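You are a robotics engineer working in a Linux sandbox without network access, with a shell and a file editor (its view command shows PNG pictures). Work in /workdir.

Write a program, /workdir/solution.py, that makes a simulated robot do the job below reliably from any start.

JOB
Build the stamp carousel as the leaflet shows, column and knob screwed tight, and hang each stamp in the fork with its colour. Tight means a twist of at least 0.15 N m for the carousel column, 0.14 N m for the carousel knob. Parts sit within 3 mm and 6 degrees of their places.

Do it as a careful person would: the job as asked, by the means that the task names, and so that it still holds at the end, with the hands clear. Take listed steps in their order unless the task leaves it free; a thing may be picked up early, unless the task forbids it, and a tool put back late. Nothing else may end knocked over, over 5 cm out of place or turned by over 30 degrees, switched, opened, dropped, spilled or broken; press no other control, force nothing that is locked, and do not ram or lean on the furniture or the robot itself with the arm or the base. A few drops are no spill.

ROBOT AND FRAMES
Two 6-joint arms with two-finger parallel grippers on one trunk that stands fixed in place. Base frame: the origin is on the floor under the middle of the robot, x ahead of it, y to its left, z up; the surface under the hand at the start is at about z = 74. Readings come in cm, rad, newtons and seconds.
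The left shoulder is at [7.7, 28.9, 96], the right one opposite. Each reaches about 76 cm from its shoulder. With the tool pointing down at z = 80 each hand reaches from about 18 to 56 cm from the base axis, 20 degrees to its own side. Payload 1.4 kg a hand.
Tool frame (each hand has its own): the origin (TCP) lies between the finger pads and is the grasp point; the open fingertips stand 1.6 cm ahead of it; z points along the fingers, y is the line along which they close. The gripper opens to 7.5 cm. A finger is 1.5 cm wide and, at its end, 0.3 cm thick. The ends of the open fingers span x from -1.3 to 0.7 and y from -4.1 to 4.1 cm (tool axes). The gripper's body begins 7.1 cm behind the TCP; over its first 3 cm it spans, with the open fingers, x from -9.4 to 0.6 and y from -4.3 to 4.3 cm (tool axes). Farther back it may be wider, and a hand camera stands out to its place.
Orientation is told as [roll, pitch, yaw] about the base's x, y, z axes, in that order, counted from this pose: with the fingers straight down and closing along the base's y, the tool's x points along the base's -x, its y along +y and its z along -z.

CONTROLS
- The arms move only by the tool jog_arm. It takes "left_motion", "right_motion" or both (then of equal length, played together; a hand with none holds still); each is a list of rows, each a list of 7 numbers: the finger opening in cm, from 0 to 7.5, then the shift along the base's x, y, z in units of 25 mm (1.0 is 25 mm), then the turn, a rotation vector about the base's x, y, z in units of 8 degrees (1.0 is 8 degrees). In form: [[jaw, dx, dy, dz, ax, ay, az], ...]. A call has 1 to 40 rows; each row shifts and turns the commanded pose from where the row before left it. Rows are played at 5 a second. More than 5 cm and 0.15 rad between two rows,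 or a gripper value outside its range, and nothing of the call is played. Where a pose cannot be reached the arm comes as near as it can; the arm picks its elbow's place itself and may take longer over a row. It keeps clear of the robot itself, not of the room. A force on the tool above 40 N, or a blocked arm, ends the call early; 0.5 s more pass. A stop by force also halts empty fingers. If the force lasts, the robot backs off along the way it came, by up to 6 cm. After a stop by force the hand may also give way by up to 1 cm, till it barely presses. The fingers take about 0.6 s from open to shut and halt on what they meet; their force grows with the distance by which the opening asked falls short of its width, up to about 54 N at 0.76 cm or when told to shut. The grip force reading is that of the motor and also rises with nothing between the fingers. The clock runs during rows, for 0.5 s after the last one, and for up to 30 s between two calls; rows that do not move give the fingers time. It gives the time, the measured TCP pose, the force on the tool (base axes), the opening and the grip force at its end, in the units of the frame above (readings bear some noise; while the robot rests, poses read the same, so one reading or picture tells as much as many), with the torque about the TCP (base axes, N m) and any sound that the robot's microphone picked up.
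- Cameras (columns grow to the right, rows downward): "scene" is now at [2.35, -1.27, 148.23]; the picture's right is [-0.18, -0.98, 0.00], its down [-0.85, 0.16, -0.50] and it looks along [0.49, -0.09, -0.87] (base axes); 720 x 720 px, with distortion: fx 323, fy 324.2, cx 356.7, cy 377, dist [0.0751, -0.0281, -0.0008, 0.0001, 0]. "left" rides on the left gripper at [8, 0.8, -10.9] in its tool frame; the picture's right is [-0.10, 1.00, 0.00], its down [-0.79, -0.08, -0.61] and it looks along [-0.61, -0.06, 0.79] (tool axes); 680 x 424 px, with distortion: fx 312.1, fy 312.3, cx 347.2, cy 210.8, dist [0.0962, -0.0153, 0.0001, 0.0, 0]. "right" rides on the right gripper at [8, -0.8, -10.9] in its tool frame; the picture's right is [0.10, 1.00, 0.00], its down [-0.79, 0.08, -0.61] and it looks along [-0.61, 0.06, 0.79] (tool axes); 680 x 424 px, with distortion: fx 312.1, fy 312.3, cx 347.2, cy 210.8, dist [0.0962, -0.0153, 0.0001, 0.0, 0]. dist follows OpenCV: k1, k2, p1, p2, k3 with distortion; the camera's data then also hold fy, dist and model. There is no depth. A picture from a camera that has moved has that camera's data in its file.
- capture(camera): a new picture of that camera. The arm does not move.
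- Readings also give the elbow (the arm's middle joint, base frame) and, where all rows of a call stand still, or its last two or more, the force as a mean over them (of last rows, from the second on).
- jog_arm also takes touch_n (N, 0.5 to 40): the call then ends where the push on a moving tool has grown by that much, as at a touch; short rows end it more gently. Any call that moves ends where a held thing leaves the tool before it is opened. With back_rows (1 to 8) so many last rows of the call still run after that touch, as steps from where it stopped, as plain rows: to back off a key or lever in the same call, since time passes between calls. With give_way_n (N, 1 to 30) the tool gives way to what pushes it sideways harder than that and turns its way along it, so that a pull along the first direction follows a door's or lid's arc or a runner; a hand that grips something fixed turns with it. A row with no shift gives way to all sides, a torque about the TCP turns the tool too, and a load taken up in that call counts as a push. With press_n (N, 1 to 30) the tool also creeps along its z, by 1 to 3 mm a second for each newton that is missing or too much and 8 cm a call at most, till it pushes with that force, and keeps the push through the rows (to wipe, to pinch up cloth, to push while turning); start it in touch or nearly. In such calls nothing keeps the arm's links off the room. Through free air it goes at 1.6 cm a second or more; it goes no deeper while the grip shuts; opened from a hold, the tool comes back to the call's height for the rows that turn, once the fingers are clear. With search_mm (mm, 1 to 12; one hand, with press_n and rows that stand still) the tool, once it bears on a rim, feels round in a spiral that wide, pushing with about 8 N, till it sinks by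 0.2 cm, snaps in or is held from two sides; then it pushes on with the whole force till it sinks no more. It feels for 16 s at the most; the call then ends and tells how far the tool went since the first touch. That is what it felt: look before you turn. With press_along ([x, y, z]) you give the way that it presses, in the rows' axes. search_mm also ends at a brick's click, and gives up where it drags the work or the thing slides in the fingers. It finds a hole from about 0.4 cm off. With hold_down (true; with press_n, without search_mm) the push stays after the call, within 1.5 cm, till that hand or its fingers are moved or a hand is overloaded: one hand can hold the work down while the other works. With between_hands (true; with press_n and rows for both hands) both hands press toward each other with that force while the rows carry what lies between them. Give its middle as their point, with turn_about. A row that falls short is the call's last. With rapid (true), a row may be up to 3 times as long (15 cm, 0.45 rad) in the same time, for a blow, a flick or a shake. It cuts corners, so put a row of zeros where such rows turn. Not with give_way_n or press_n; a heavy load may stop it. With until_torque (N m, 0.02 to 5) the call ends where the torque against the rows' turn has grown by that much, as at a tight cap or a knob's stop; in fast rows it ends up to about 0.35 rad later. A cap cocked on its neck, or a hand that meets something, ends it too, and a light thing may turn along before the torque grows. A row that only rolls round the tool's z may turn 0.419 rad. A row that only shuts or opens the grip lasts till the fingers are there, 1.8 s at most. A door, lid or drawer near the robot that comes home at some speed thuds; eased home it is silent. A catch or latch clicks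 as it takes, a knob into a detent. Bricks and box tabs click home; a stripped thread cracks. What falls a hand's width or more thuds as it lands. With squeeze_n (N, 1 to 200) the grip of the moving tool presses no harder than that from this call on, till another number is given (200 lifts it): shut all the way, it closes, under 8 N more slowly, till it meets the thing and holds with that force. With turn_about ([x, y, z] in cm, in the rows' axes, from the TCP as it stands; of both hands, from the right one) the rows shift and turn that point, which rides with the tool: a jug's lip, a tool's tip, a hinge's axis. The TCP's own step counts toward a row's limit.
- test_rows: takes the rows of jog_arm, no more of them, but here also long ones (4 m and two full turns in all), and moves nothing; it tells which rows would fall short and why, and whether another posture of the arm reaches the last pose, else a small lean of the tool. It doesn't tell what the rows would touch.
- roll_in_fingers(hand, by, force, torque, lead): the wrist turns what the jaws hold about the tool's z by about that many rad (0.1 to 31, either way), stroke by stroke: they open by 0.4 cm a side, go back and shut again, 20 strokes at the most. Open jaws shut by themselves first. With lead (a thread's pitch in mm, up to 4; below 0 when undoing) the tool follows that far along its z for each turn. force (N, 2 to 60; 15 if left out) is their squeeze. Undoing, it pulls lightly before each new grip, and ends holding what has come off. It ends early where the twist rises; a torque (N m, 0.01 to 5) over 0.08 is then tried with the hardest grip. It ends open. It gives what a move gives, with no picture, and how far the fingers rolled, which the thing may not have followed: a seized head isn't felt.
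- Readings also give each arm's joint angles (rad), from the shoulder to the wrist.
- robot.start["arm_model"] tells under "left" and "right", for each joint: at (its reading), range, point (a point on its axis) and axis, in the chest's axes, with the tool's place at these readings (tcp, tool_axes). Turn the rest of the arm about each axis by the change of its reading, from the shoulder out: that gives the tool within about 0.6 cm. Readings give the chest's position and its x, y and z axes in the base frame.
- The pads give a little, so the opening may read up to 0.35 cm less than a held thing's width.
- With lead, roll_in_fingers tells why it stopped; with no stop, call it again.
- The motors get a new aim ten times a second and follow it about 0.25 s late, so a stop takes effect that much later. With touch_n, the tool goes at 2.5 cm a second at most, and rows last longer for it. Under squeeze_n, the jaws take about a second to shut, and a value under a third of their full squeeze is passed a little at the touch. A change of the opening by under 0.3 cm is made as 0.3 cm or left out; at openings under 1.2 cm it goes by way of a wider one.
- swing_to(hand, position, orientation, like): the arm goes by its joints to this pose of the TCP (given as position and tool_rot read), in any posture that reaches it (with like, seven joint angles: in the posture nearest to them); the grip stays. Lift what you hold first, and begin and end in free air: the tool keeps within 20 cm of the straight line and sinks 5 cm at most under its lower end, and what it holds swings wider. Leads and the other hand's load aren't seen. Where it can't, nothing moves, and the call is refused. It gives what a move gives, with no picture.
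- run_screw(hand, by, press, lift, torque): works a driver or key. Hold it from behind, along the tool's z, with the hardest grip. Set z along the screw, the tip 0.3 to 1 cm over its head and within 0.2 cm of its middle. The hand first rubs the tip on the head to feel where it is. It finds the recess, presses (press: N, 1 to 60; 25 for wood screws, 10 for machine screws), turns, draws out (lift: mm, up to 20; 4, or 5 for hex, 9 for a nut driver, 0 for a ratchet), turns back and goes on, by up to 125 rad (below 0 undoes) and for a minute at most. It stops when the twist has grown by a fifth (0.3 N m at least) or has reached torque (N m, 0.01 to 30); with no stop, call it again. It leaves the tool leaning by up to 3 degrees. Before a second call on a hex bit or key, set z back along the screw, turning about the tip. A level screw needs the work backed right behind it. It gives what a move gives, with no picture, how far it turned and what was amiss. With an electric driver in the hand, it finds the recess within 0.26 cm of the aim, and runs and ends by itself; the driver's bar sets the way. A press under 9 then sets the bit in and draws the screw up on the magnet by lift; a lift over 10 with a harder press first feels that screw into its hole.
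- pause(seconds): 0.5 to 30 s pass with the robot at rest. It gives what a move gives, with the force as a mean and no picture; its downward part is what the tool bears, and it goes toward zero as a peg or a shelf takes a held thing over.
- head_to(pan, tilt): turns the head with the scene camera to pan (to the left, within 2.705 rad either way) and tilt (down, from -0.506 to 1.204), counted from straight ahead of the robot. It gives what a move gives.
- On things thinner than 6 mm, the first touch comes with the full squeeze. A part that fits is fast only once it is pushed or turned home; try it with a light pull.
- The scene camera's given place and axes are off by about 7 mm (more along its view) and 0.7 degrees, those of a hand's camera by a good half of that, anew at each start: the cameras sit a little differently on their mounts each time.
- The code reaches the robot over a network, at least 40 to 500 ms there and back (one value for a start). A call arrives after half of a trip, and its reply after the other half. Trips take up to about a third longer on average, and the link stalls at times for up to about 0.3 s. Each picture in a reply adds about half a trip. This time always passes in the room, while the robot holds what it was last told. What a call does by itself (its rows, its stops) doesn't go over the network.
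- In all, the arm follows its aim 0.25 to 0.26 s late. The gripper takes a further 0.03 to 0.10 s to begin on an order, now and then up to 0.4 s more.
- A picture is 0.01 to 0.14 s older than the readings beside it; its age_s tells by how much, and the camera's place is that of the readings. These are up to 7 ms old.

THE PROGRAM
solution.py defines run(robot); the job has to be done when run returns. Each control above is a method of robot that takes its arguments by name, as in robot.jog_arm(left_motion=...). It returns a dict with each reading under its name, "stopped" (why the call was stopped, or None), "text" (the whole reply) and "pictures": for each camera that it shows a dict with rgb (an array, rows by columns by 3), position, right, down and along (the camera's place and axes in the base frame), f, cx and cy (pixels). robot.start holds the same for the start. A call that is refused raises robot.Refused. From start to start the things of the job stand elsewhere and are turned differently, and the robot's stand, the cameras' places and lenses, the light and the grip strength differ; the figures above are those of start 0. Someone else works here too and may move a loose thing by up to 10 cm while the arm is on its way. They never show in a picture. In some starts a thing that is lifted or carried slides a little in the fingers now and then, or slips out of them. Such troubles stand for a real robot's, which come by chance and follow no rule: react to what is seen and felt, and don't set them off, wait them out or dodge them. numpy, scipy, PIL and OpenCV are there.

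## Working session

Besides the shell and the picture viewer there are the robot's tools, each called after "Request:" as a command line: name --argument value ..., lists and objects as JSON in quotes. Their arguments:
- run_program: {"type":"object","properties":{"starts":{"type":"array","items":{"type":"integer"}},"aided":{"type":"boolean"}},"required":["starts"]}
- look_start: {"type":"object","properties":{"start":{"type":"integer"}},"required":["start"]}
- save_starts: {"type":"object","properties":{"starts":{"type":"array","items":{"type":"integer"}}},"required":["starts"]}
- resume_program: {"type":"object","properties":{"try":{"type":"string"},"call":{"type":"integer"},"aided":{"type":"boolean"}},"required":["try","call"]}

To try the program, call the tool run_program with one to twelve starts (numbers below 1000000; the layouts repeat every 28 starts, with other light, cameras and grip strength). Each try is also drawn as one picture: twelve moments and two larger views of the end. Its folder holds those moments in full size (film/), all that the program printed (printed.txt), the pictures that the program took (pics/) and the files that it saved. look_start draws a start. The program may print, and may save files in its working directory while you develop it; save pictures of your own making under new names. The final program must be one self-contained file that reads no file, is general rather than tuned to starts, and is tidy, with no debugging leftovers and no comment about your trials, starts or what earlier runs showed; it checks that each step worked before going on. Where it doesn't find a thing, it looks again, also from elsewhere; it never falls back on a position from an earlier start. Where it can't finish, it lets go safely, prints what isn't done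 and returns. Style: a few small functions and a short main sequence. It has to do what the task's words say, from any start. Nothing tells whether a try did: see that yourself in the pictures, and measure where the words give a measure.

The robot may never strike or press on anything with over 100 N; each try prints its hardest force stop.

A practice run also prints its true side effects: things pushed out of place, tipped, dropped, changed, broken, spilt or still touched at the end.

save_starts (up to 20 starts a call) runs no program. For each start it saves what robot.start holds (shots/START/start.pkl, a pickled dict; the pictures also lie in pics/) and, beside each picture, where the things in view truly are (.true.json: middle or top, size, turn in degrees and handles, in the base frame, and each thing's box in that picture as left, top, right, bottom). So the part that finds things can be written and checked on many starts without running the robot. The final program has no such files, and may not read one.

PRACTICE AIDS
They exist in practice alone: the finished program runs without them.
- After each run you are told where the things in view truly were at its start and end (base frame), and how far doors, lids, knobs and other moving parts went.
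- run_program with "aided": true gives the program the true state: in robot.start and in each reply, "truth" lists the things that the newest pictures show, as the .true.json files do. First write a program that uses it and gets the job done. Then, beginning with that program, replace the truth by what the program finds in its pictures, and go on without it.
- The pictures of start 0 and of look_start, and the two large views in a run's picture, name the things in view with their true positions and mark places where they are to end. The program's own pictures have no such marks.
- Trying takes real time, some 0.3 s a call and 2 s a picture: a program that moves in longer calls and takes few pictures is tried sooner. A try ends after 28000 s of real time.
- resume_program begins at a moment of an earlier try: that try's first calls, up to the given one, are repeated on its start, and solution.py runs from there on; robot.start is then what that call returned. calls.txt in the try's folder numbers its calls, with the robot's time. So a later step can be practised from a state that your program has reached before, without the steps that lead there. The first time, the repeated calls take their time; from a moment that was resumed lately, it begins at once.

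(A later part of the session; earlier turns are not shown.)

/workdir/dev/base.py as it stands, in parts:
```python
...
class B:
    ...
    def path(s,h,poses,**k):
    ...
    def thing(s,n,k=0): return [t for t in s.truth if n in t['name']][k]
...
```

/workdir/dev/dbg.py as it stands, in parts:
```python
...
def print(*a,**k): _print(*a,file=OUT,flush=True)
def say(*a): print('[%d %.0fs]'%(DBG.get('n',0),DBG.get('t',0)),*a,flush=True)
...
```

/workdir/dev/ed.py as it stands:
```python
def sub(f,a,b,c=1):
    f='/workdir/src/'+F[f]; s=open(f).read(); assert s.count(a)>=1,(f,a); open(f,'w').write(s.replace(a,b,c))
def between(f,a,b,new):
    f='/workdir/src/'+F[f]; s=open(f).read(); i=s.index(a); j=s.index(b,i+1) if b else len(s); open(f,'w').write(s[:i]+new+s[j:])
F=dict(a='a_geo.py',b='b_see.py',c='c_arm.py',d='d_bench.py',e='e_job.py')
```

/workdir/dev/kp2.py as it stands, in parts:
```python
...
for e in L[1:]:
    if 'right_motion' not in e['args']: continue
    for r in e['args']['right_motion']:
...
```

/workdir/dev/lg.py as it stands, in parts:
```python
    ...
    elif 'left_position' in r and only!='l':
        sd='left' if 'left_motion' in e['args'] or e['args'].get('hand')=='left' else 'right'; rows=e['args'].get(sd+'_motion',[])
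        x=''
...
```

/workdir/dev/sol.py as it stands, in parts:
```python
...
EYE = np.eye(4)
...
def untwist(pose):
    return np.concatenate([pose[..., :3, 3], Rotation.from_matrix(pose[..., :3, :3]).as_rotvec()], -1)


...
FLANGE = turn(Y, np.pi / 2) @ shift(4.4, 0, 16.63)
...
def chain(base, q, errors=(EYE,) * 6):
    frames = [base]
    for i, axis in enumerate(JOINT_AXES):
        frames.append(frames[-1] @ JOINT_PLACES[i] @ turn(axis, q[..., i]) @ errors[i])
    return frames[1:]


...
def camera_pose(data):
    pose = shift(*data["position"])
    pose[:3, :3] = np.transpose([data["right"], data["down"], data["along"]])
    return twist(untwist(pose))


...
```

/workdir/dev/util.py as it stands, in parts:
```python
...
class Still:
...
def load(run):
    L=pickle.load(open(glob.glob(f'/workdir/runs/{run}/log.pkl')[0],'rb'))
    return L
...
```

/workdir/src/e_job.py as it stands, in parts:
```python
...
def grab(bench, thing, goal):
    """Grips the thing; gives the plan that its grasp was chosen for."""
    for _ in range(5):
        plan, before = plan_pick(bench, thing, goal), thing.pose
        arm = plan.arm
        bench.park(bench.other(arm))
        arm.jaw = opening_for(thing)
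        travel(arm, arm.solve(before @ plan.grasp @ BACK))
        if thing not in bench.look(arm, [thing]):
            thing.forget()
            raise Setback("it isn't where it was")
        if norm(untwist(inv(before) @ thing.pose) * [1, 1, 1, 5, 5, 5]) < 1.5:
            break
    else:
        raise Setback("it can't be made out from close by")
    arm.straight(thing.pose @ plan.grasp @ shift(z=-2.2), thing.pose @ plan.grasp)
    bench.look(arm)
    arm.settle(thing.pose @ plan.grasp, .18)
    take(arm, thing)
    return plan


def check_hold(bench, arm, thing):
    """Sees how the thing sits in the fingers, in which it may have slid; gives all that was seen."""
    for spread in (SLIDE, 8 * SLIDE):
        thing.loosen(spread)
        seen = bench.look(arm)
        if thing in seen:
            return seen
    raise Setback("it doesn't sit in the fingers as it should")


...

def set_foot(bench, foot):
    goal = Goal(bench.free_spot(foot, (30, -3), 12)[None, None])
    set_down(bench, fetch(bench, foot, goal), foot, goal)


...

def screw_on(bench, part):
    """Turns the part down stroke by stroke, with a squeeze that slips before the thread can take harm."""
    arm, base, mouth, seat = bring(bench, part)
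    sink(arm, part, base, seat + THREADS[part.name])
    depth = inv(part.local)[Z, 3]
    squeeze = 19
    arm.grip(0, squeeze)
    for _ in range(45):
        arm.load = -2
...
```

```bash
cd /workdir/dev; cat > sy.py <<'EOF'
# sy.py run... : compact trace
import sys,re
for r in sys.argv[1:]:
    o=[]
    for l in open(f'/workdir/runs/{r}/say.txt'):
        m=re.match(r'\[(\d+) \d+s\] (\S+) (.*)',l)
        if m and m[2] in '>!': 
            t=m[3].replace('set_foot ','').replace('screw_on ','').replace('slip_on ','').replace('hang ','').replace(' stamp','').replace("it doesn't sit in the fingers as it should",'NOSIT').replace("it isn't where it was",'GONE')
            t=re.sub(r'stopped in row \d+ \(\w+ hand\): the ','',t)[:34]
            o.append(m[1]+m[2]+t)
        elif m and m[2]=='TEXT' and 'stops so' not in m[3][:9]: o.append(m[1]+' '+m[3][:50])
        elif l.startswith('NOT') or l.startswith('Not'): o.append(l.strip())
    print(r,'; '.join(o))
EOF
cat > t4.py <<'EOF'
from util import *
for run,i in (('019_start0',374),('019_start0',384),('019_start2',628),('019_start0',589)):
    L=load(run)
    e=L[i]; sd,path,q,bias=e['steer']; print(run,i,np.degrees(path[[0,len(path)//3,2*len(path)//3,-1]]).round(),np.degrees(e['reply'][sd+'_joint angles']).round()); print(e['reply']['text'].split('head pan')[-1][20:300])
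EOF
python3 t4.py
```

```text
019_start0 374 [[-16.   2.  41.  35.   2.   4.]
 [-64.  12.   7.  68.   0.  23.]
 [-89.  38. -18.  73.  -3.  12.]
 [-67.  42. -22.  61.   0.  -5.]] [ 98.  28.   0.  80.  80.  84. -25.]
Traceback (most recent call last):
  File "/workdir/dev/t4.py", line 4, in <module>
    e=L[i]; sd,path,q,bias=e['steer']; print(run,i,np.degrees(path[[0,len(path)//3,2*len(path)//3,-1]]).round(),np.degrees(e['reply'][sd+'_joint angles']).round()); print(e['reply']['text'].split('head pan')[-1][20:300])
                           ~^^^^^^^^^
KeyError: 'steer'
```

```bash
cd /workdir/dev; cat > t4.py <<'EOF'
from util import *
for run,i in (('019_start0',374),('019_start0',377),('019_start0',379),('019_start2',628),('019_start0',589)):
    L=load(run)
    e=L[i]; sd,path,q,bias=e['steer']; print(run,i,np.degrees(path[[0,len(path)//3,len(path)//2,2*len(path)//3,-1]]).round().astype(int).tolist(),np.degrees(abs(path[:,0]).max()).round(),np.degrees(e['reply'][sd+'_joint angles']).round()); print([l for l in e['reply']['text'].split('\n') if not l.startswith(('left_','right_','chest','head','time','truth'))][:4])
EOF
python3 t4.py | cut -c1-600
```

```text
019_start0 374 [[-16, 2, 41, 35, 2, 4], [-64, 12, 7, 68, 0, 23], [-96, 29, -10, 80, -6, 25], [-89, 38, -18, 73, -3, 12], [-67, 42, -22, 61, 0, -5]] 103.0 [ 98.  28.   0.  80.  80.  84. -25.]
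["left hand out of reach, approached as far as the arm can: row 18 (row 18: the arm would meet the robot's body; short by 2.2 cm and 0.07 rad)", "left joints allow a turn about the tool's z of: [0.0, -1.047]"]
019_start0 377 [[-96, 27, -9, 78, -4, 23], [-81, 32, -10, 68, -2, 13], [-76, 34, -11, 64, -1, 8], [-69, 38, -15, 59, 0, 1], [-66, 39, -17, 58, 0, -3]] 96.0 [ 98.  28.   0.  80.  80.  84. -25.]
["left hand out of reach, approached as far as the arm can: row 1 (row 1: the arm would meet the robot's body; short by 2.9 cm and 0.122 rad)", "left joints allow a turn about the tool's z of: [0.0, -1.047]"]
019_start0 379 [[-26, 54, -27, 31, 7, -38], [-26, 54, -27, 31, 7, -38], [-26, 54, -27, 31, 7, -38], [-26, 54, -27, 31, 7, -38], [-26, 54, -27, 31, 7, -38]] 26.0 [ 32.  12.   0. 111.  43.  86. -18.]
["left joints allow a turn about the tool's z of: [1.745, -2.443]"]
019_start2 628 [[7, 56, -41, 41, 14, -15], [23, 19, -19, 55, 6, -3], [43, -1, 8, 50, -3, 11], [65, -25, 39, 45, -14, 27], [72, -9, 48, 21, -16, 31]] 73.0 [ 72. -10.   0. 136.  25. 112.  29.]
["right joints allow a turn about the tool's z of: [1.571, -2.793]"]
019_start0 589 [[-14, 52, -33, 47, -5, 9], [6, 17, -17, 61, -1, 4], [32, 2, 6, 57, 2, -2], [56, -11, 25, 54, 5, -8], [65, 5, 34, 29, 8, -12]] 69.0 [ 65.   5.   0. 122.  31.  79. -12.]
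["right joints allow a turn about the tool's z of: [2.443, -1.92]", 'stops so far: 2, the hardest at 44 N']
```

```bash
cd /workdir/dev; cat > t4.py <<'EOF'
from util import *
import re
for s in range(10):
    L=load(f'019_start{s}'); t=0
    for i,e in enumerate(L):
        r=e['reply']
        if 'time_s' in r and e['name']=='jog_arm':
            x=[l for l in r['text'].split('\n') if not l.startswith(('left_','right_','chest','head','time','truth','stops so','left joints allow','right joints allow'))]
            n=len(e['args'].get('left_motion') or e['args'].get('right_motion'))
            if x: print(s,i,n,'%.1f'%(r['time_s']-t),' | '.join(x).replace(' hand out of reach, approached as far as the arm can','').replace('the commanded pose is now the measured one','')[:150])
            t=r['time_s']
print(r.keys())
EOF
python3 t4.py | cut -c1-600 | head -70
```

```text
0 374 32 5.6 left: row 18 (row 18: the arm would meet the robot's body; short by 2.2 cm and 0.07 rad)
0 377 28 2.3 left: row 1 (row 1: the arm would meet the robot's body; short by 2.9 cm and 0.122 rad)
0 380 9 2.0 left: row 5 (row 5: the arm would meet the robot's body; short by 1.0 cm and 0.017 rad) | stopped in row 6 (left hand): the force on the tool passed i
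0 382 16 2.4 left: row 6 (row 6: the arm would meet the robot's body; short by 1.9 cm and 0.07 rad)
0 384 40 9.3 stopped in row 37 (left hand): the force on the tool passed its limit at 44 N (the readings are from after the stop); 
0 408 21 6.4 heard: thud | stopped in row 21 (left hand): the held thing left the tool; 
0 593 18 3.0 right: row 10 (row 10: the arm would meet the robot's body; short by 0.6 cm and 0.017 rad)
0 595 36 5.8 right: row 22 (row 22: the arm would meet the robot's body; short by 0.4 cm and 0.017 rad)
0 597 2 1.4 heard: thud, thud
0 598 11 1.4 right: row 3 (row 3: joint 4 at its end (1 is at the shoulder); short by 2.2 cm and 0.052 rad)
0 600 17 1.8 right: row 1 (row 1: joint 4 at its end (1 is at the shoulder); short by 3.1 cm and 0.087 rad)
0 603 24 4.4 right: row 2 (row 2: joint 4 at its end (1 is at the shoulder); short by 2.3 cm and 0.07 rad)
0 605 29 1.8 right: row 1 (row 1: joint 4 at its end (1 is at the shoulder); short by 3.8 cm and 0.122 rad)
0 608 29 2.2 right: row 1 (row 1: joint 4 at its end (1 is at the shoulder); short by 2.3 cm and 0.07 rad)
0 611 30 2.7 right: row 1 (row 1: joint 4 at its end (1 is at the shoulder); short by 3.4 cm and 0.105 rad)
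0 614 31 2.3 right: row 1 (row 1: joint 4 at its end (1 is at the shoulder); short by 3.1 cm and 0.105 rad)
0 619 30 1.1 right: row 1 (row 1: joint 4 at its end (1 is at the shoulder); short by 3.2 cm and 0.105 rad)
0 622 34 2.4 right: row 1 (row 1: joint 4 at its end (1 is at the shoulder); short by 3.6 cm and 0.14 rad)
0 627 28 1.3 right: row 1 (row 1: the arm would meet the robot's body; short by 4.2 cm and 0.122 rad)
0 630 32 2.4 right: row 1 (row 1: the arm would meet the robot's body; short by 3.5 cm and 0.14 rad)
0 635 29 1.2 right: row 1 (row 1: the arm would meet the robot's body; short by 4.5 cm and 0.14 rad)
0 638 30 2.6 right: row 1 (row 1: the arm would meet the robot's body; short by 4.6 cm and 0.122 rad)
0 643 36 1.2 right: row 1 (row 1: the arm would meet the robot's body; short by 4.3 cm and 0.14 rad)
0 646 35 2.6 right: row 1 (row 1: joint 4 at its end (1 is at the shoulder); short by 4.4 cm and 0.14 rad)
0 649 32 2.4 right: row 1 (row 1: the arm would meet the robot's body; short by 4.2 cm and 0.14 rad)
0 652 32 2.8 right: row 1 (row 1: the arm would meet the robot's body; short by 4.6 cm and 0.14 rad)
0 655 32 2.5 right: row 1 (row 1: the arm would meet the robot's body; short by 4.5 cm and 0.14 rad)
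0 660 31 1.2 right: row 1 (row 1: the arm would meet the robot's body; short by 4.4 cm and 0.14 rad)
0 663 34 2.6 right: row 1 (row 1: the arm would meet the robot's body; short by 3.9 cm and 0.14 rad)
0 668 28 1.3 right: row 1 (row 1: the arm would meet the robot's body; short by 4.4 cm and 0.14 rad)
0 671 32 2.6 right: row 1 (row 1: the arm would meet the robot's body; short by 3.5 cm and 0.14 rad)
0 676 29 1.1 right: row 1 (row 1: the arm would meet the robot's body; short by 4.5 cm and 0.14 rad)
0 679 30 2.6 right: row 1 (row 1: the arm would meet the robot's body; short by 4.9 cm and 0.122 rad)
0 684 36 1.2 right: row 1 (row 1: the arm would meet the robot's body; short by 4.4 cm and 0.14 rad)
0 687 35 2.6 right: row 1 (row 1: joint 4 at its end (1 is at the shoulder); short by 4.6 cm and 0.14 rad)
0 690 38 4.2 right: row 1 (row 1: the arm would meet the robot's body; short by 4.7 cm and 0.14 rad)
0 692 35 1.7 right: row 1 (row 1: joint 4 at its end (1 is at the shoulder); short by 4.6 cm and 0.14 rad)
0 695 32 2.7 right: row 1 (row 1: the arm would meet the robot's body; short by 4.5 cm and 0.14 rad)
0 698 32 2.8 right: row 1 (row 1: the arm would meet the robot's body; short by 4.4 cm and 0.14 rad)
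0 701 32 2.6 right: row 1 (row 1: the arm would meet the robot's body; short by 4.2 cm and 0.14 rad)
0 706 31 1.2 right: row 1 (row 1: the arm would meet the robot's body; short by 4.7 cm and 0.14 rad)
0 709 34 2.6 right: row 1 (row 1: the arm would meet the robot's body; short by 3.8 cm and 0.14 rad)
0 714 29 1.3 right: row 1 (row 1: the arm would meet the robot's body; short by 4.5 cm and 0.14 rad)
0 717 32 2.5 right: row 1 (row 1: joint 4 at its end (1 is at the shoulder); short by 3.6 cm and 0.14 rad)
0 722 29 1.2 right: row 1 (row 1: the arm would meet the robot's body; short by 4.6 cm and 0.14 rad)
0 725 30 2.5 right: row 1 (row 1: the arm would meet the robot's body; short by 4.4 cm and 0.122 rad)
0 730 36 1.3 right: row 1 (row 1: the arm would meet the robot's body; short by 4.2 cm and 0.14 rad)
0 733 35 2.5 right: row 1 (row 1: joint 4 at its end (1 is at the shoulder); short by 4.7 cm and 0.14 rad)
0 736 32 2.7 right: row 1 (row 1: the arm would meet the robot's body; short by 4.6 cm and 0.14 rad)
0 739 32 2.8 right: row 1 (row 1: the arm would meet the robot's body; short by 4.6 cm and 0.14 rad)
0 742 32 2.7 right: row 1 (row 1: the arm would meet the robot's body; short by 4.4 cm and 0.14 rad)
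0 747 31 1.3 right: row 1 (row 1: the arm would meet the robot's body; short by 4.7 cm and 0.14 rad)
0 750 34 2.6 right: row 1 (row 1: joint 4 at its end (1 is at the shoulder); short by 4.1 cm and 0.14 rad)
0 755 29 1.3 right: row 1 (row 1: the arm would meet the robot's body; short by 4.4 cm and 0.14 rad)
0 758 32 2.6 right: row 1 (row 1: joint 4 at its end (1 is at the shoulder); short by 3.6 cm and 0.14 rad)
0 763 29 1.2 right: row 1 (row 1: the arm would meet the robot's body; short by 4.8 cm and 0.14 rad)
0 766 30 2.6 right: row 1 (row 1: the arm would meet the robot's body; short by 4.7 cm and 0.122 rad)
0 771 36 1.3 right: row 1 (row 1: the arm would meet the robot's body; short by 4.3 cm and 0.14 rad)
0 774 35 2.8 right: row 1 (row 1: the arm would meet the robot's body; short by 4.4 cm and 0.14 rad)
0 777 32 2.9 right: row 1 (row 1: the arm would meet the robot's body; short by 4.4 cm and 0.14 rad)
0 780 32 3.1 right: row 1 (row 1: joint 4 at its end (1 is at the shoulder); short by 4.7 cm and 0.14 rad)
0 783 32 2.5 right: row 1 (row 1: the arm would meet the robot's body; short by 4.6 cm and 0.14 rad)
0 788 31 1.3 right: row 1 (row 1: the arm would meet the robot's body; short by 4.5 cm and 0.14 rad)
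0 791 34 2.9 right: row 1 (row 1: the arm would meet the robot's body; short by 3.9 cm and 0.14 rad)
0 796 29 1.3 right: row 1 (row 1: the arm would meet the robot's body; short by 4.5 cm and 0.14 rad)
0 799 32 2.8 right: row 1 (row 1: joint 4 at its end (1 is at the shoulder); short by 3.7 cm and 0.14 rad)
0 804 29 1.2 right: row 1 (row 1: the arm would meet the robot's body; short by 4.6 cm and 0.14 rad)
0 807 30 2.8 right: row 1 (row 1: the arm would meet the robot's body; short by 4.7 cm and 0.122 rad)
0 812 36 1.3 right: row 1 (row 1: the arm would meet the robot's body; short by 4.6 cm and 0.14 rad)
0 815 35 2.8 right: row 1 (row 1: the arm would meet the robot's body; short by 4.4 cm and 0.14 rad)
```

```bash
cd /workdir/dev; cat > t4.py <<'EOF'
from util import *
import re
for s in range(10):
    L=load(f'019_start{s}'); c=0
    for i,e in enumerate(L):
        r=e['reply']
        if 'time_s' in r and e['name']=='jog_arm':
            x=[l for l in r['text'].split('\n') if 'out of reach' in l]
            sd='left' if 'left_motion' in e['args'] else 'right'
            if x:
                c+=1
                if c<4: print(s,i,len(e['args'][sd+'_motion']),sd,x[0].split('(',1)[1][:50],r[sd+'_position'],np.degrees(r[sd+'_tool_rot']).round(),np.degrees(r[sd+'_joint angles']).round().astype(int).tolist())
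print([k for k in L[5]['reply']])
EOF
python3 t4.py | cut -c1-200; python3 sy.py 019_start{1,3,4,5,7,9}
```

```text
0 374 32 left row 18: the arm would meet the robot's body; short [1.48, -2.0, 94.07] [  -8.    5. -123.] [98, 28, 0, 80, 80, 84, -25]
0 377 28 left row 1: the arm would meet the robot's body; short  [1.48, -1.92, 94.12] [  -8.    5. -123.] [98, 28, 0, 80, 80, 84, -25]
0 380 9 left row 5: the arm would meet the robot's body; short  [21.24, 2.04, 87.03] [  1.  -6. -57.] [62, 19, 0, 107, 48, 92, 4]
2 632 15 right row 3: the arm would meet the robot's body; short  [17.39, -6.52, 90.22] [ -6. -34.  39.] [74, -15, 0, 138, 31, 113, 31]
2 634 40 right row 4: the arm would meet the robot's body; short  [8.07, 1.48, 92.36] [-12. -24.  36.] [94, 13, 0, 103, 62, 117, 60]
2 636 7 right row 2: the arm would meet the robot's body; short  [7.06, 0.29, 90.34] [-14. -23.  36.] [96, 14, 0, 107, 60, 117, 62]
3 90 10 right row 5: the arm would meet the robot's body; short  [24.9, -27.67, 86.8] [ -8. -12.  10.] [14, -14, 0, 142, 40, 99, 4]
3 96 4 right row 3: the arm would meet the robot's body; short  [30.13, -20.17, 83.59] [ -4. -39.  13.] [29, -13, 0, 158, -2, 104, 12]
3 97 4 right row 1: the arm would meet the robot's body; short  [30.24, -20.35, 83.59] [ -5. -39.  14.] [29, -13, 0, 158, -2, 104, 12]
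5 585 32 right row 9: the arm would meet the robot's body; short  [6.82, -19.07, 94.6] [  7.  -5. 100.] [81, -30, 0, 134, 74, 82, -19]
5 587 40 right row 8: joint 4 at its end (1 is at the shoulder);  [-10.32, -18.17, 101.53] [ 14.  -2. 161.] [138, -3, 0, 100, 86, 77, -23]
5 589 13 right row 6: joint 4 at its end (1 is at the shoulder);  [-11.5, -18.43, 100.59] [ 14.   1. 164.] [141, 1, 0, 99, 86, 78, -23]
7 262 16 right row 13: the arm would meet the robot's body; short [28.59, -24.08, 80.24] [ -2. -25.  14.] [16, -4, 0, 155, 4, 93, 2]
7 264 13 right row 3: the arm would meet the robot's body; short  [28.33, -23.81, 80.71] [ -2. -27.  15.] [17, -7, 0, 156, 4, 93, 1]
7 267 9 right row 1: the arm would meet the robot's body; short  [26.62, -23.65, 87.1] [ -2. -28.  17.] [19, -25, 0, 151, 26, 93, 1]
8 261 11 right row 1: the arm would meet the robot's body; short  [28.76, -22.9, 78.61] [ -0. -21.  21.] [17, 4, 0, 151, 4, 89, -3]
9 410 32 left row 7: the arm would meet the robot's body; short  [3.43, 0.47, 92.82] [  -8.   -7. -125.] [94, 13, 0, 102, 64, 80, -32]
['stopped', 'text', 'time_s', 'left_position', 'left_tool_rot', 'left_ft_force', 'left_wrist_torque', 'left_finger_gap', 'left_grip_force', 'left_joint angles', 'left_elbow', 'right_position', 'right_
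019_start1 13>foot; 21>set_down left foot; 30>column; 154>c1; 192>wheel; 227>c2; 260>knob; 268>set_down right knob; 406>red; 426>orange; 451>yellow; 471>green; 492>teal; 518>blue; 528!blue NOSIT; 529>set_down right blue; 529!set_down right blue it sits badly ; 530>set_down right blue; 530!set_down right blue it sits badly ; 531>set_down right blue; 531!set_down right blue it sits badly ; 532>set_down right blue; 532!set_down right blue it sits badly 
019_start3 13>foot; 21>set_down left foot; 30>column; 38!column NOSIT; 39>set_down right column; 48>column; 50!column GONE; 52>hunt column; 89>column; 99!column the fingers missed it; NOT DONE column
019_start4 13>foot; 21>set_down left foot; 30>column; 148>c1; 175>wheel; 207>c2; 241>knob; 254>set_down right knob; 254!set_down right knob it sits badly ; 254!knob it sits badly in the fingers
019_start5 13>foot; 22>set_down left foot; 31>column; 139>c1; 170>wheel; 209>c2; 241>knob; 248>set_down right knob; 390>red; 416>orange; 442>yellow; 444!yellow GONE; 446>yellow; 448!yellow GONE; 450>yellow; 463!yellow NOSIT; 468>yellow; 477!yellow NOSIT; NOT DONE yellow stamp; 482>green; 498!green NOSIT; 503>green; 521>teal; 543>blue; 569>purple; 583!purple force on the tool passed it; 584>set_down right purple; 590 heard: thud; 590!set_down right purple it is out of; 592>purple; 594!purple GONE; 596>hunt purple; 601>purple; 604!purple GONE; NOT DONE purple stamp; 607>pink; 610!pink GONE; 612>pink; 615!pink GONE; 618>pink; 621!pink GONE; 624>pink; 627!pink GONE; NOT DONE pink stamp
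019_start7 13>foot; 21>set_down right foot; 22!set_down right foot held thing lef; 22!foot held thing left the tool; the; 27>foot; 34>set_down right foot; 43>column; 147>c1; 178>wheel; 220>c2; 253>knob; 261>set_down right knob; 266 heard: thud; 328!knob the fingers missed it; 335>knob; 337!knob GONE; 339>hunt knob; 345>knob; 348!knob GONE; 351>hunt knob; 357>knob; 360!knob GONE; NOT DONE knob
019_start9 13>foot; 20>set_down left foot; 29>column; 156>c1; 191>wheel; 225>c2; 233!c2 held thing left the tool; the c; 238>c2; 267>knob; 395>red; 408!red force on the tool passed its l; 409>set_down left red; 410!set_down left red held thing left ; 415>red; 435!red it isn't in its place; 437>red; 439!red GONE; NOT DONE red stamp; 441>orange; 462>yellow; 478!yellow NOSIT; 483>yellow; 491!yellow NOSIT; 496>yellow; 504!yellow NOSIT; 509>yellow; 517!yellow NOSIT; NOT DONE yellow stamp; 522>green; 544>teal; 566>blue; 584!blue NOSIT; 589>blue; 605>purple; 625>pink; 627!pink GONE; 629>hunt pink; 666>hunt pink; 703>hunt pink; 733>pink; 733!pink no hand can get at it; NOT DONE pink stamp
```

```bash
cd /workdir/dev; cat > t4.py <<'EOF'
from util import *
st=Still(0).start['pictures']['scene']; C=camera_pose(st)
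def ray(u,v,z):
    p=cv2.undistortPoints(np.array([[[u,v]]],float),np.array([[st['f'],0,st['cx']],[0,st['fy'],st['cy']],[0,0,1]]),np.array(st['dist']))[0,0]; d=C[:3,:3]@[*p,1]; return C[:3,3]+d*(z-C[2,3])/d[2]
for z in (89.3,86): print([ray(u,v,z).round(1).tolist() for u,v in ((555,440),(145,513),(626,584),(52,712),(358,610),(358,580),(535,500),(150,580))])
print([ray(u,v,74).round(1).tolist() for u,v in ((507,230),(597,400))])
EOF
python3 t4.py; python3 vw.py 019_start0 3 420 375 383 590; python3 lg.py 019_start0 588 592
```

```text
[[15.9, -41.0, 89.3], [16.5, 31.7, 89.3], [-6.4, -40.4, 89.3], [-6.0, 40.1, 89.3], [-2.8, -0.5, 89.3], [0.7, -1.2, 89.3], [6.8, -32.7, 89.3], [6.7, 29.5, 89.3]]
[[16.7, -43.3, 86.0], [17.3, 33.5, 86.0], [-6.9, -42.6, 86.0], [-6.5, 42.4, 86.0], [-3.1, -0.5, 86.0], [0.6, -1.2, 86.0], [7.0, -34.5, 86.0], [7.0, 31.3, 86.0]]
[[92.5, -70.6, 74.0], [27.2, -66.2, 74.0]]
588 LOOK r blue:.97/.8 pink:.93/1.0
589 1217s r 29 17.5,0.6,88.5 g2.1 F-2,1,4 T-0.03   
590 LOOK r whee:1.14/.4 knob:.90/.4 blue:.25/.8 teal:1.16/.3 gree:1.21/.3
591 LOOK r whee:1.14/.4 knob:1.03/.4 blue:.41/.8 teal:1.16/.3 gree:1.23/.3
```

View /workdir/view/a.png

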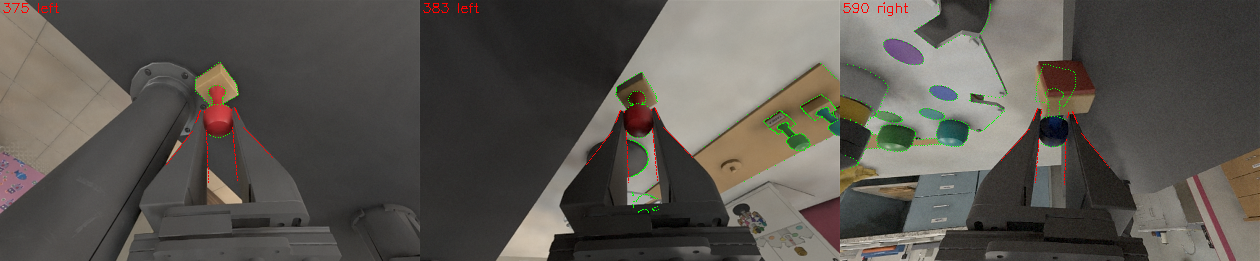

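```bash
cd /workdir/dev
cat > t4.py <<'EOF'
from util import *
for s,i0 in ((2,26),(7,22),(9,233),(0,408)):
    L=load(f'019_start{s}'); sd='left' if 'left_motion' in L[i0]['args'] else 'right'
    for nm,rng in (('before',range(max(0,i0-150),i0)),('after',range(i0+1,i0+60))):
        E=[]
        for i in rng:
            e=L[i]
            if 'drive' in e and e['steer'][0]==sd:
                _,path,q,bias=e['steer']; T=chain(EYE,np.array([q,path[-1]-bias]))[-1]@FLANGE; E.append(np.r_[(T[0]-T[1])[:3,3],np.degrees(untwist(T[0]@inv(T[1]))[3:])])
        print(s,nm,len(E),np.mean(E,0),np.std(E,0))
EOF
python3 t4.py; python3 lg.py 019_start3 30 52 column | cut -c1-150; python3 vw.py 019_start3 4 320 32:column:20 37:column:20 38:column:20 41:column:20
```

```text
2 before 6 [-0.19 -0.02 -0.38 -0.14  0.52  0.15] [0.15 0.13 0.35 0.35 0.38 0.26]
2 after 19 [-0.14 -0.06 -0.09 -0.13  0.27  0.05] [0.1  0.11 0.22 0.36 0.28 0.34]
7 before 6 [-0.15  0.08 -0.34 -0.03  0.28  0.31] [0.18 0.06 0.29 0.3  0.34 0.41]
7 after 19 [-0.08 -0.09 -0.18 -0.22  0.27 -0.02] [0.13 0.14 0.23 0.36 0.36 0.54]
9 before 39 [-0.09 -0.01 -0.3  -0.37  0.33  0.5 ] [0.15 0.15 0.15 0.44 0.38 0.79]
9 after 17 [-0.1  -0.02 -0.2  -0.09  0.33  0.05] [0.12 0.07 0.19 0.21 0.25 0.17]
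0 before 16 [-3.34  0.93  0.94  2.91  1.25 -9.47] [ 7.51  3.33  2.28  4.95  2.3  20.68]
0 after 3 [-0.07 -0.02  0.07 -0.04  0.04 -0.13] [0.14 0.16 0.34 0.37 0.34 0.08]
30 LOOK s colu:.93/1.0 |col [47.0,-10.5,81.4] t0 e[.47,.07,.02] t0
31 71s r 14 46.8,-10.3,86.9 g4.9 F3,2,0 T0.04   
32 LOOK r colu:.66/1.0 SEAR:column=0 |col [47.0,-10.5,81.4] t0 e[.47,.06,.02] t0
33 75s r 7 46.6,-10.4,82.4 g4.9 F-1,0,0 T0.01   
34 LOOK r colu:.50/.9 |col [47.0,-10.5,81.4] t0 e[.47,.05,.02] t0
35 77s r 2 46.6,-10.4,82.4 g2.4 F-3,-2,-1 T-0.02   
36 79s r 7 47.0,-10.0,86.5 g0.9 F2,1,0 T-0.01   
37 LOOK r colu:.45/.3 |col [47.0,-10.6,81.4] t1 e[.84,.62,4.16] t2
38 LOOK r colu:.26/1.0 |col [47.0,-10.6,81.4] t0 e[.84,.62,4.15] t2
39 81s r 6 47.1,-10.0,88.0 g0.9 F-1,-1,-4 T-0.02   
40 84s r 11 31.1,-23.2,85.8 g0.9 F1,1,7 T0.03   
41 LOOK r colu:.48/1.0 |col [31.2,-23.4,80.9] t7 e[.77,.01,4.02] t5
42 88s r 15 28.0,-24.1,83.7 g0.9 F-3,0,15 T-0.03   
43 89s r 1 27.8,-24.2,83.7 g0.9 F0,-1,2 T0.03   
44 90s r 2 27.8,-24.2,83.7 g4.9 F1,0,-1 T-0.03   
45 92s r 8 28.0,-24.2,88.3 g4.9 F-1,1,1 T0.03   
46 LOOK r colu:.10/1.0 SEAR:column=0 |col [24.2,-24.6,75.3] t90 e[5.8,.6,5.5] t0
47 98s r 10 26.4,-35.9,96.6 g4.9 F0,0,-1 T-0.03   
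48 LOOK s colu:.12/1.0 SEAR:column=0 |col [24.2,-24.6,75.3] t90 e[5.8,.6,5.5] t0
49 107s r 10 29.3,-23.6,86.2 g4.9 F1,0,0 T0.02   
50 LOOK r colu:.18/1.0 SEAR:column=0 |col [24.2,-24.6,75.3] t90 e[5.8,.6,5.5] t0
51 112s r 9 26.5,-36.0,97.0 g4.9 F-1,1,0 T0.04   
```

View /workdir/view/a.png

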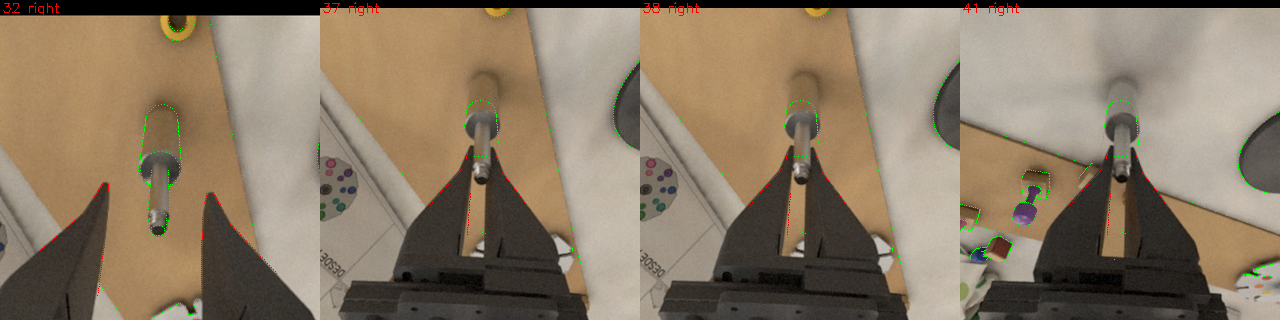

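```bash
cd /workdir/dev; cat > mv.py <<'EOF'
# mv.py cols size run/idx[:thing[:span[:z]]] ... : like vw.py across runs (run = NNN_S)
import sys,subprocess,cv2,numpy as np,itertools
cols,S=int(sys.argv[1]),int(sys.argv[2]); ims=[]
for run,g in itertools.groupby(sys.argv[3:],key=lambda a:a.split('/')[0]):
    g=[a.split('/')[1] for a in g]; n,s=run.split('_')
    subprocess.run(['python3','vw.py',f'{int(n):03d}_start{s}',str(len(g)),str(S)]+g); im=cv2.imread('/workdir/view/a.png')
    for k in range(len(g)):
        t=im[:,k*S:(k+1)*S].copy(); cv2.putText(t,run,(2,26),0,.45,(0,0,255)); ims.append(t)
H=max(i.shape[0] for i in ims); ims=[np.pad(i,((0,H-i.shape[0]),(0,0),(0,0))) for i in ims]
while len(ims)%cols: ims.append(ims[0]*0)
cv2.imwrite('/workdir/view/a.png',np.vstack([np.hstack(ims[i:i+cols]) for i in range(0,len(ims),cols)]))
EOF
python3 lg.py 019_start0 459 461 l;  python3 lg.py 019_start2 505 507 l; python3 lg.py 019_start2 472 473 l; python3 lg.py 019_start5 444 449 l; python3 lg.py 019_start5 462 464 l; python3 lg.py 019_start9 477 479 l; python3 lg.py 019_start9 583 585 l; python3 lg.py 019_start9 625 628 pink; python3 lg.py 019_start1 519 529 blue | cut -c1-140
python3 mv.py 4 310 19_0/459:orange:10:4 19_2/505:green:10:4 19_2/472:yellow:14 19_5/444:yellow:14 19_5/462:yellow:10:4 19_9/477:yellow:10:4 19_9/627:pink:14 19_1/527:blue:12
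```

```text
459 LOOK r whee:1.07/.5 knob:.95/1.0 red:1.23/.6 gree:.96/.7 teal:.67/.3 yell:-.80/.9 SEAR:yellow=0
460 LOOK r whee:1.06/.5 knob:.92/1.0 red:1.19/.6 gree:.95/.7 teal:.59/.3 yell:-.77/.9 SEAR:yellow=0
505 LOOK l whee:.94/.3 knob:1.09/1.0 yell:.95/.3 oran:1.15/.2 blue:-.33/.4
506 LOOK l whee:.92/.3 knob:1.03/1.0 yell:1.08/.2 oran:1.08/.2 blue:-.40/.5
472 LOOK l yell:.47/1.0 teal:.90/1.0 SEAR:yellow=0
444 LOOK l yell:.53/1.0 teal:.81/1.0 SEAR:yellow=0
446 LOOK s whee:1.10/.9 foot:.98/.3 knob:1.10/1.0 red:1.25/.6 oran:1.25/.4 gree:.94/1.0 purp:.86/1.0 teal:.91/1.0 pink:.97/1.0 blue:.94/1.0 leaf:.72/1.0 boar:.98/.8 yell:.75/1.0 SEAR:yellow=1
448 LOOK l yell:.54/1.0 teal:.87/1.0 SEAR:yellow=0
462 LOOK l whee:1.16/.3 knob:.94/1.0 red:1.25/.2 oran:1.16/.3
463 LOOK l whee:1.16/.3 knob:.93/1.0 red:1.22/.3 oran:1.13/.3
477 LOOK l whee:1.00/.3 knob:1.03/1.0 oran:1.20/.3
478 LOOK l whee:1.05/.3 knob:1.01/1.0 oran:1.22/.3
583 LOOK r whee:1.04/.3 knob:.93/1.0 gree:1.01/.3 teal:1.25/.2
584 LOOK r whee:1.01/.3 knob:.95/1.0 gree:.99/.3
625 LOOK s pink:.02/1.0 SEAR:pink=0 |pin [23.6,-4.9,84.3] t0 e[2.29,-26.12,-6.48] t0 y-69/26
626 1145s r 10 43.5,-31.0,85.2 g4.7 F1,0,0 T0.04   
627 LOOK r pink:.02/1.0 SEAR:pink=0 |pin [23.6,-4.9,84.3] t0 e[2.29,-26.12,-6.48] t0 y-69/26
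519 916s r 15 65.1,-26.8,79.9 g4.7 F2,0,0 T0.00   
520 LOOK r blue:.58/1.0 SEAR:blue=0 |blu [65.6,-26.6,75.3] t94 e[-.32,.07,.03] t93 y40/-11
521 918s r 7 66.8,-25.4,76.6 g4.7 F3,0,-1 T-0.01   
522 LOOK r blue:-.68/1.0 SEAR:blue=0 |blu [65.6,-26.6,75.3] t94 e[-.32,.07,.03] t93 y40/-11
523 919s r 1 66.8,-25.3,76.5 g4.7 F0,0,0 T0.03   
524 920s r 1 67.0,-25.3,76.4 g4.7 F-7,0,1 T0.05   
525 921s r 2 67.0,-25.3,76.3 g2.1 F-5,0,2 T0.01   
526 923s r 7 67.1,-25.3,80.1 g2.1 F-6,1,-1 T-0.01   
527 LOOK r blue:-1.15/1.0 |blu [65.7,-26.6,79.0] t93 e[-.27,-.0,.09] t92 y51/-7
528 LOOK r blue:-1.10/.9 |blu [65.7,-26.6,79.0] t93 e[-.26,.01,.09] t92 y51/-7
```

View /workdir/view/a.png

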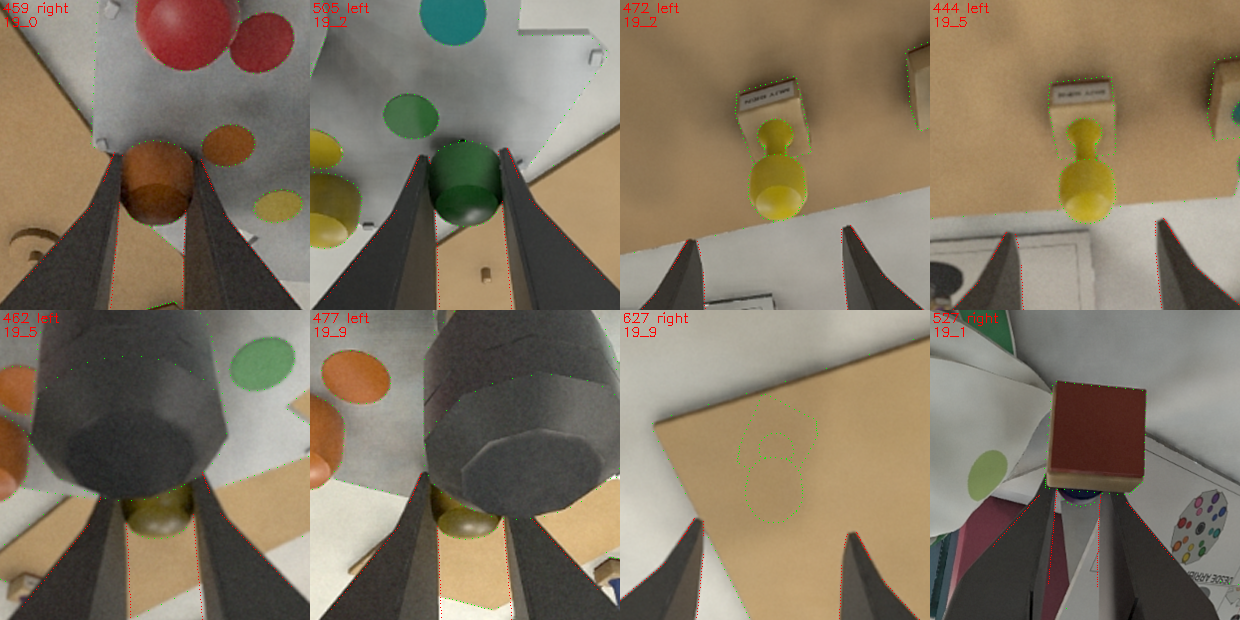

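```bash
cd /workdir/dev; python3 lg.py 019_start9 414 424 red,pink | grep LOOK | cut -c1-170; python3 lg.py 019_start4 241 255 knob | cut -c1-120;  python3 lg.py 019_start7 260 329 knob | grep -v ' r 1 ' | cut -c1-100; python3 lg.py 019_start8 276 310 knob | cut -c1-100
```

```text
415 LOOK s pink:.92/1.0 red:.93/1.0 SEAR:red=1 |red [13.0,-7.3,86.9] t94 e[45.35,-33.33,-9.7] t0 y30/-19 |pin [58.2,-40.9,77.2] t0 e[.18,.23,-.05] t0 y-79/0
417 LOOK r red:.92/1.0 pink:.93/.3 |red [13.0,-7.3,86.9] t94 e[45.34,-33.34,-9.7] t0 y30/-17 |pin [58.2,-40.9,77.2] t0 e[.18,.24,-.05] t0 y-79/0
419 LOOK r red:.95/.8 pink:.94/.4 |red [13.0,-7.3,86.9] t94 e[45.34,-33.34,-9.7] t0 y30/-17 |pin [58.2,-40.9,77.2] t0 e[.18,.24,-.05] t0 y-79/0
241 LOOK s knob:.92/1.0 |kno [60.8,-8.5,75.5] t18 e[-.59,-.73,-.1] t18
242 477s r 16 58.5,-9.8,79.4 g5.3 F-1,0,0 T0.02   
243 LOOK r knob:.68/1.0 SEAR:knob=0 |kno [60.8,-8.5,75.5] t18 e[-.59,-.73,-.1] t18
244 480s r 7 61.0,-8.6,76.5 g5.3 F3,1,0 T-0.02   
245 LOOK r knob:.52/1.0 |kno [60.8,-8.5,75.5] t18 e[-.59,-.73,-.1] t18
246 482s r 1 60.8,-8.8,76.3 g5.3 F4,2,-1 T-0.02   
247 483s r 1 60.8,-8.8,75.9 g5.3 F-3,-1,0 T-0.06   
248 484s r 1 61.1,-8.6,75.9 g5.3 F1,2,-1 T0.05   
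249 485s r 1 60.9,-8.8,76.0 g5.3 F2,2,0 T-0.21   
250 486s r 1 60.4,-8.8,75.6 g5.3 F-2,-1,0 T0.02   
251 487s r 2 60.4,-9.0,75.6 g2.9 F-2,-1,2 T-0.02   
252 489s r 7 61.1,-8.8,80.2 g2.9 F2,0,0 T0.01   
253 LOOK r knob:.47/.6 |kno [61.0,-8.6,79.8] t16 e[-.35,-.42,-.02] t17
254 LOOK r knob:.55/.6 |kno [61.0,-8.6,79.7] t16 e[-.26,-.41,.18] t38
260 465s r 7 57.9,-42.4,79.7 g2.9 F-1,0,0 T0.00   
261 LOOK r knob:.91/.6 |kno [58.4,-42.4,78.6] t23 e[.45,-.22,-.02] t23
262 469s r 16 28.6,-24.1,80.2 g2.9 F1,-1,0 T0.00   
263 LOOK r knob:1.13/.6 |kno [29.2,-24.1,79.3] t0 e[.4,-.07,-.25] t0
264 470s r 13 28.3,-23.8,80.7 g2.9 F1,-1,0 T-0.05   
265 472s r 2 27.5,-23.7,84.9 g2.9 F0,-1,-1 T0.00   
266 473s r 2 26.8,-23.9,84.7 g5.3 F1,0,-1 T-0.03   
267 473s r 9 26.6,-23.6,87.1 g5.3 F1,-1,-1 T0.02   
268 LOOK r knob:.16/.9 knob:.81/.8 SEAR:knob=1 |kno [27.2,-23.9,75.0] t0 e[.33,-.12,.0] t0
269 477s r 8 28.1,-23.3,79.0 g5.3 F0,0,0 T-0.03   
270 LOOK r knob:.94/1.0 |kno [27.2,-23.9,75.0] t0 e[.34,-.12,-.0] t0
271 479s r 7 27.6,-23.5,75.5 g5.3 F-3,-1,11 T-0.05   
272 LOOK r knob:.70/1.0 |kno [27.2,-23.9,75.0] t0 e[.34,-.12,-.0] t0
278 484s r 2 26.3,-24.1,75.8 g2.9 F2,1,-1 T0.02   
279 486s r 7 27.6,-23.8,77.5 g2.9 F0,1,-1 T0.01   
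280 LOOK r knob:.79/.5 |kno [28.4,-23.8,76.8] t1 e[.43,.0,-.1] t1
281 491s r 15 29.7,-3.4,92.0 g2.9 F-1,0,-1 T0.00   
282 492s l 2 26.3,35.7,96.9 g7.5 F0,0,0 T0.02   
283 495s l 13 22.7,14.1,91.6 g7.5 F-1,1,0 T0.00   
284 500s r 20 30.5,-1.6,91.8 g2.8 F-1,0,4 T-0.05   
285 LOOK r knob:.82/.5 |kno [29.7,-2.0,90.9] t0 e[.33,-.1,-.11] t1
286 LOOK l knob:.81/.3 |kno [29.7,-2.0,90.9] t0 e[.35,-.11,-.05] t1
292 LOOK r knob:.88/.5 |kno [30.7,-2.9,91.0] t1 e[.4,-.13,-.02] t1
293 LOOK l knob:.73/.4 |kno [30.7,-2.9,91.0] t1 e[.41,-.12,-.03] t1
299 LOOK r knob:.91/.6 |kno [30.5,-3.2,90.8] t1 e[.35,-.09,-.02] t0
300 LOOK l  |kno [30.5,-3.2,90.8] t1 e[.35,-.09,-.03] t0
306 LOOK r knob:.86/.5 |kno [30.0,-3.3,90.8] t2 e[.36,-.09,-.02] t1
307 LOOK l knob:.74/.4 |kno [30.0,-3.3,90.8] t2 e[.39,-.09,.02] t2
313 521s r 8 31.8,-2.1,90.9 g2.8 F-1,-1,0 T-0.07   
314 522s r 2 31.8,-2.1,90.9 g2.9 F-2,-2,1 T-0.02   
315 525s r 15 31.5,-4.0,90.7 g2.9 F2,-1,8 T0.04   
316 529s r 16 29.2,-5.2,90.8 g2.9 F-1,-6,7 T0.03   
317 533s r 15 27.4,-3.8,90.8 g2.9 F-5,-4,10 T0.04   
319 535s r 2 26.5,-4.6,91.1 g5.2 F-5,-5,6 T-0.06   
320 542s r 34 31.5,-2.4,89.4 g5.3 F1,0,-1 T-0.02   
321 LOOK r knob:.40/1.0 |kno [25.1,-7.7,86.8] t180 e[4.79,4.27,3.0] t0
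322 LOOK l knob:.22/.8 |kno [25.1,-7.7,86.8] t180 e[4.78,4.3,3.0] t0
326 546s r 2 30.5,-2.3,89.6 g5.3 F0,0,-1 T-0.01   
328 551s r 2 29.7,-2.5,91.2 g0.7 F3,0,0 T0.02   
276 515s r 7 27.7,-23.2,81.2 g2.9 F0,1,0 T-0.02   
277 LOOK r knob:.73/.5 |kno [28.6,-23.2,80.7] t0 e[.75,-.87,-.0] t1
278 520s r 14 28.1,-1.6,96.3 g2.9 F1,-1,-1 T0.00   
279 521s l 2 26.6,36.7,97.2 g7.5 F1,0,0 T0.00   
280 524s l 13 23.0,16.6,90.6 g7.5 F-1,-1,0 T0.03   
281 529s r 19 29.6,-1.5,99.1 g2.9 F-1,0,-1 T-0.01   
282 LOOK r knob:.73/.6 |kno [28.7,-2.0,98.0] t1 e[.67,-.88,.04] t1
283 LOOK l knob:.88/.4 |kno [28.7,-2.0,98.0] t1 e[.71,-.87,.08] t1
284 531s r 2 29.3,-1.4,94.7 g2.9 F1,0,1 T0.04   
285 532s r 1 29.6,-1.1,91.8 g2.9 F0,1,1 T-0.01   
286 533s r 1 29.6,-1.1,95.0 g2.9 F0,0,-1 T0.00   
287 534s r 1 29.4,-1.5,95.0 g2.9 F0,1,1 T-0.01   
288 535s r 1 29.4,-1.2,91.8 g2.9 F-1,-1,7 T0.02   
289 LOOK r knob:.81/.6 |kno [28.8,-2.0,90.9] t1 e[.64,-.81,-.11] t1
290 LOOK l  |kno [28.8,-2.0,90.9] t1 e[.64,-.81,-.11] t1
291 537s r 2 30.0,-0.5,95.1 g2.9 F0,0,-1 T0.00   
292 538s r 1 30.0,-0.5,95.0 g2.9 F0,0,1 T-0.02   
293 539s r 1 29.5,-1.1,91.9 g2.9 F0,0,1 T-0.03   
294 540s r 2 29.9,-0.6,95.3 g2.9 F0,1,0 T-0.06   
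295 541s r 1 29.7,-0.8,95.2 g2.9 F1,-1,1 T-0.01   
296 LOOK r knob:.59/.6 |kno [29.0,-1.6,94.2] t2 e[.66,-.81,-.03] t1
297 LOOK l knob:1.14/.5 |kno [29.0,-1.6,94.2] t2 e[.68,-.82,.01] t1
298 546s r 18 29.4,-1.1,93.4 g2.9 F1,1,0 T0.03   
299 553s r 31 29.3,-1.1,95.5 g2.9 F0,0,0 T-0.04   
300 558s r 19 29.4,-1.1,93.4 g2.9 F0,-1,-1 T-0.02   
301 566s r 40 29.4,-1.3,95.3 g2.9 F-2,-3,-1 T0.01   
302 568s r 4 29.6,-1.1,95.7 g2.9 F0,0,0 T-0.02   
303 572s r 19 29.3,-1.1,93.4 g2.9 F0,-1,0 T0.02   
304 581s r 40 29.8,-0.8,95.3 g2.9 F-2,-2,-2 T-0.03   
305 584s r 15 29.6,-1.0,95.5 g2.9 F0,0,0 T0.03   
306 589s r 19 29.4,-1.1,93.3 g2.9 F-1,-1,-2 T-0.03   
307 590s r 5 29.2,-1.4,97.6 g2.9 F1,0,1 T0.03   
308 592s r 5 29.0,-1.9,100.7 g2.9 F0,0,-2 T-0.04   
309 594s r 5 28.8,-2.4,104.3 g2.9 F-1,-1,-1 T-0.03   
```

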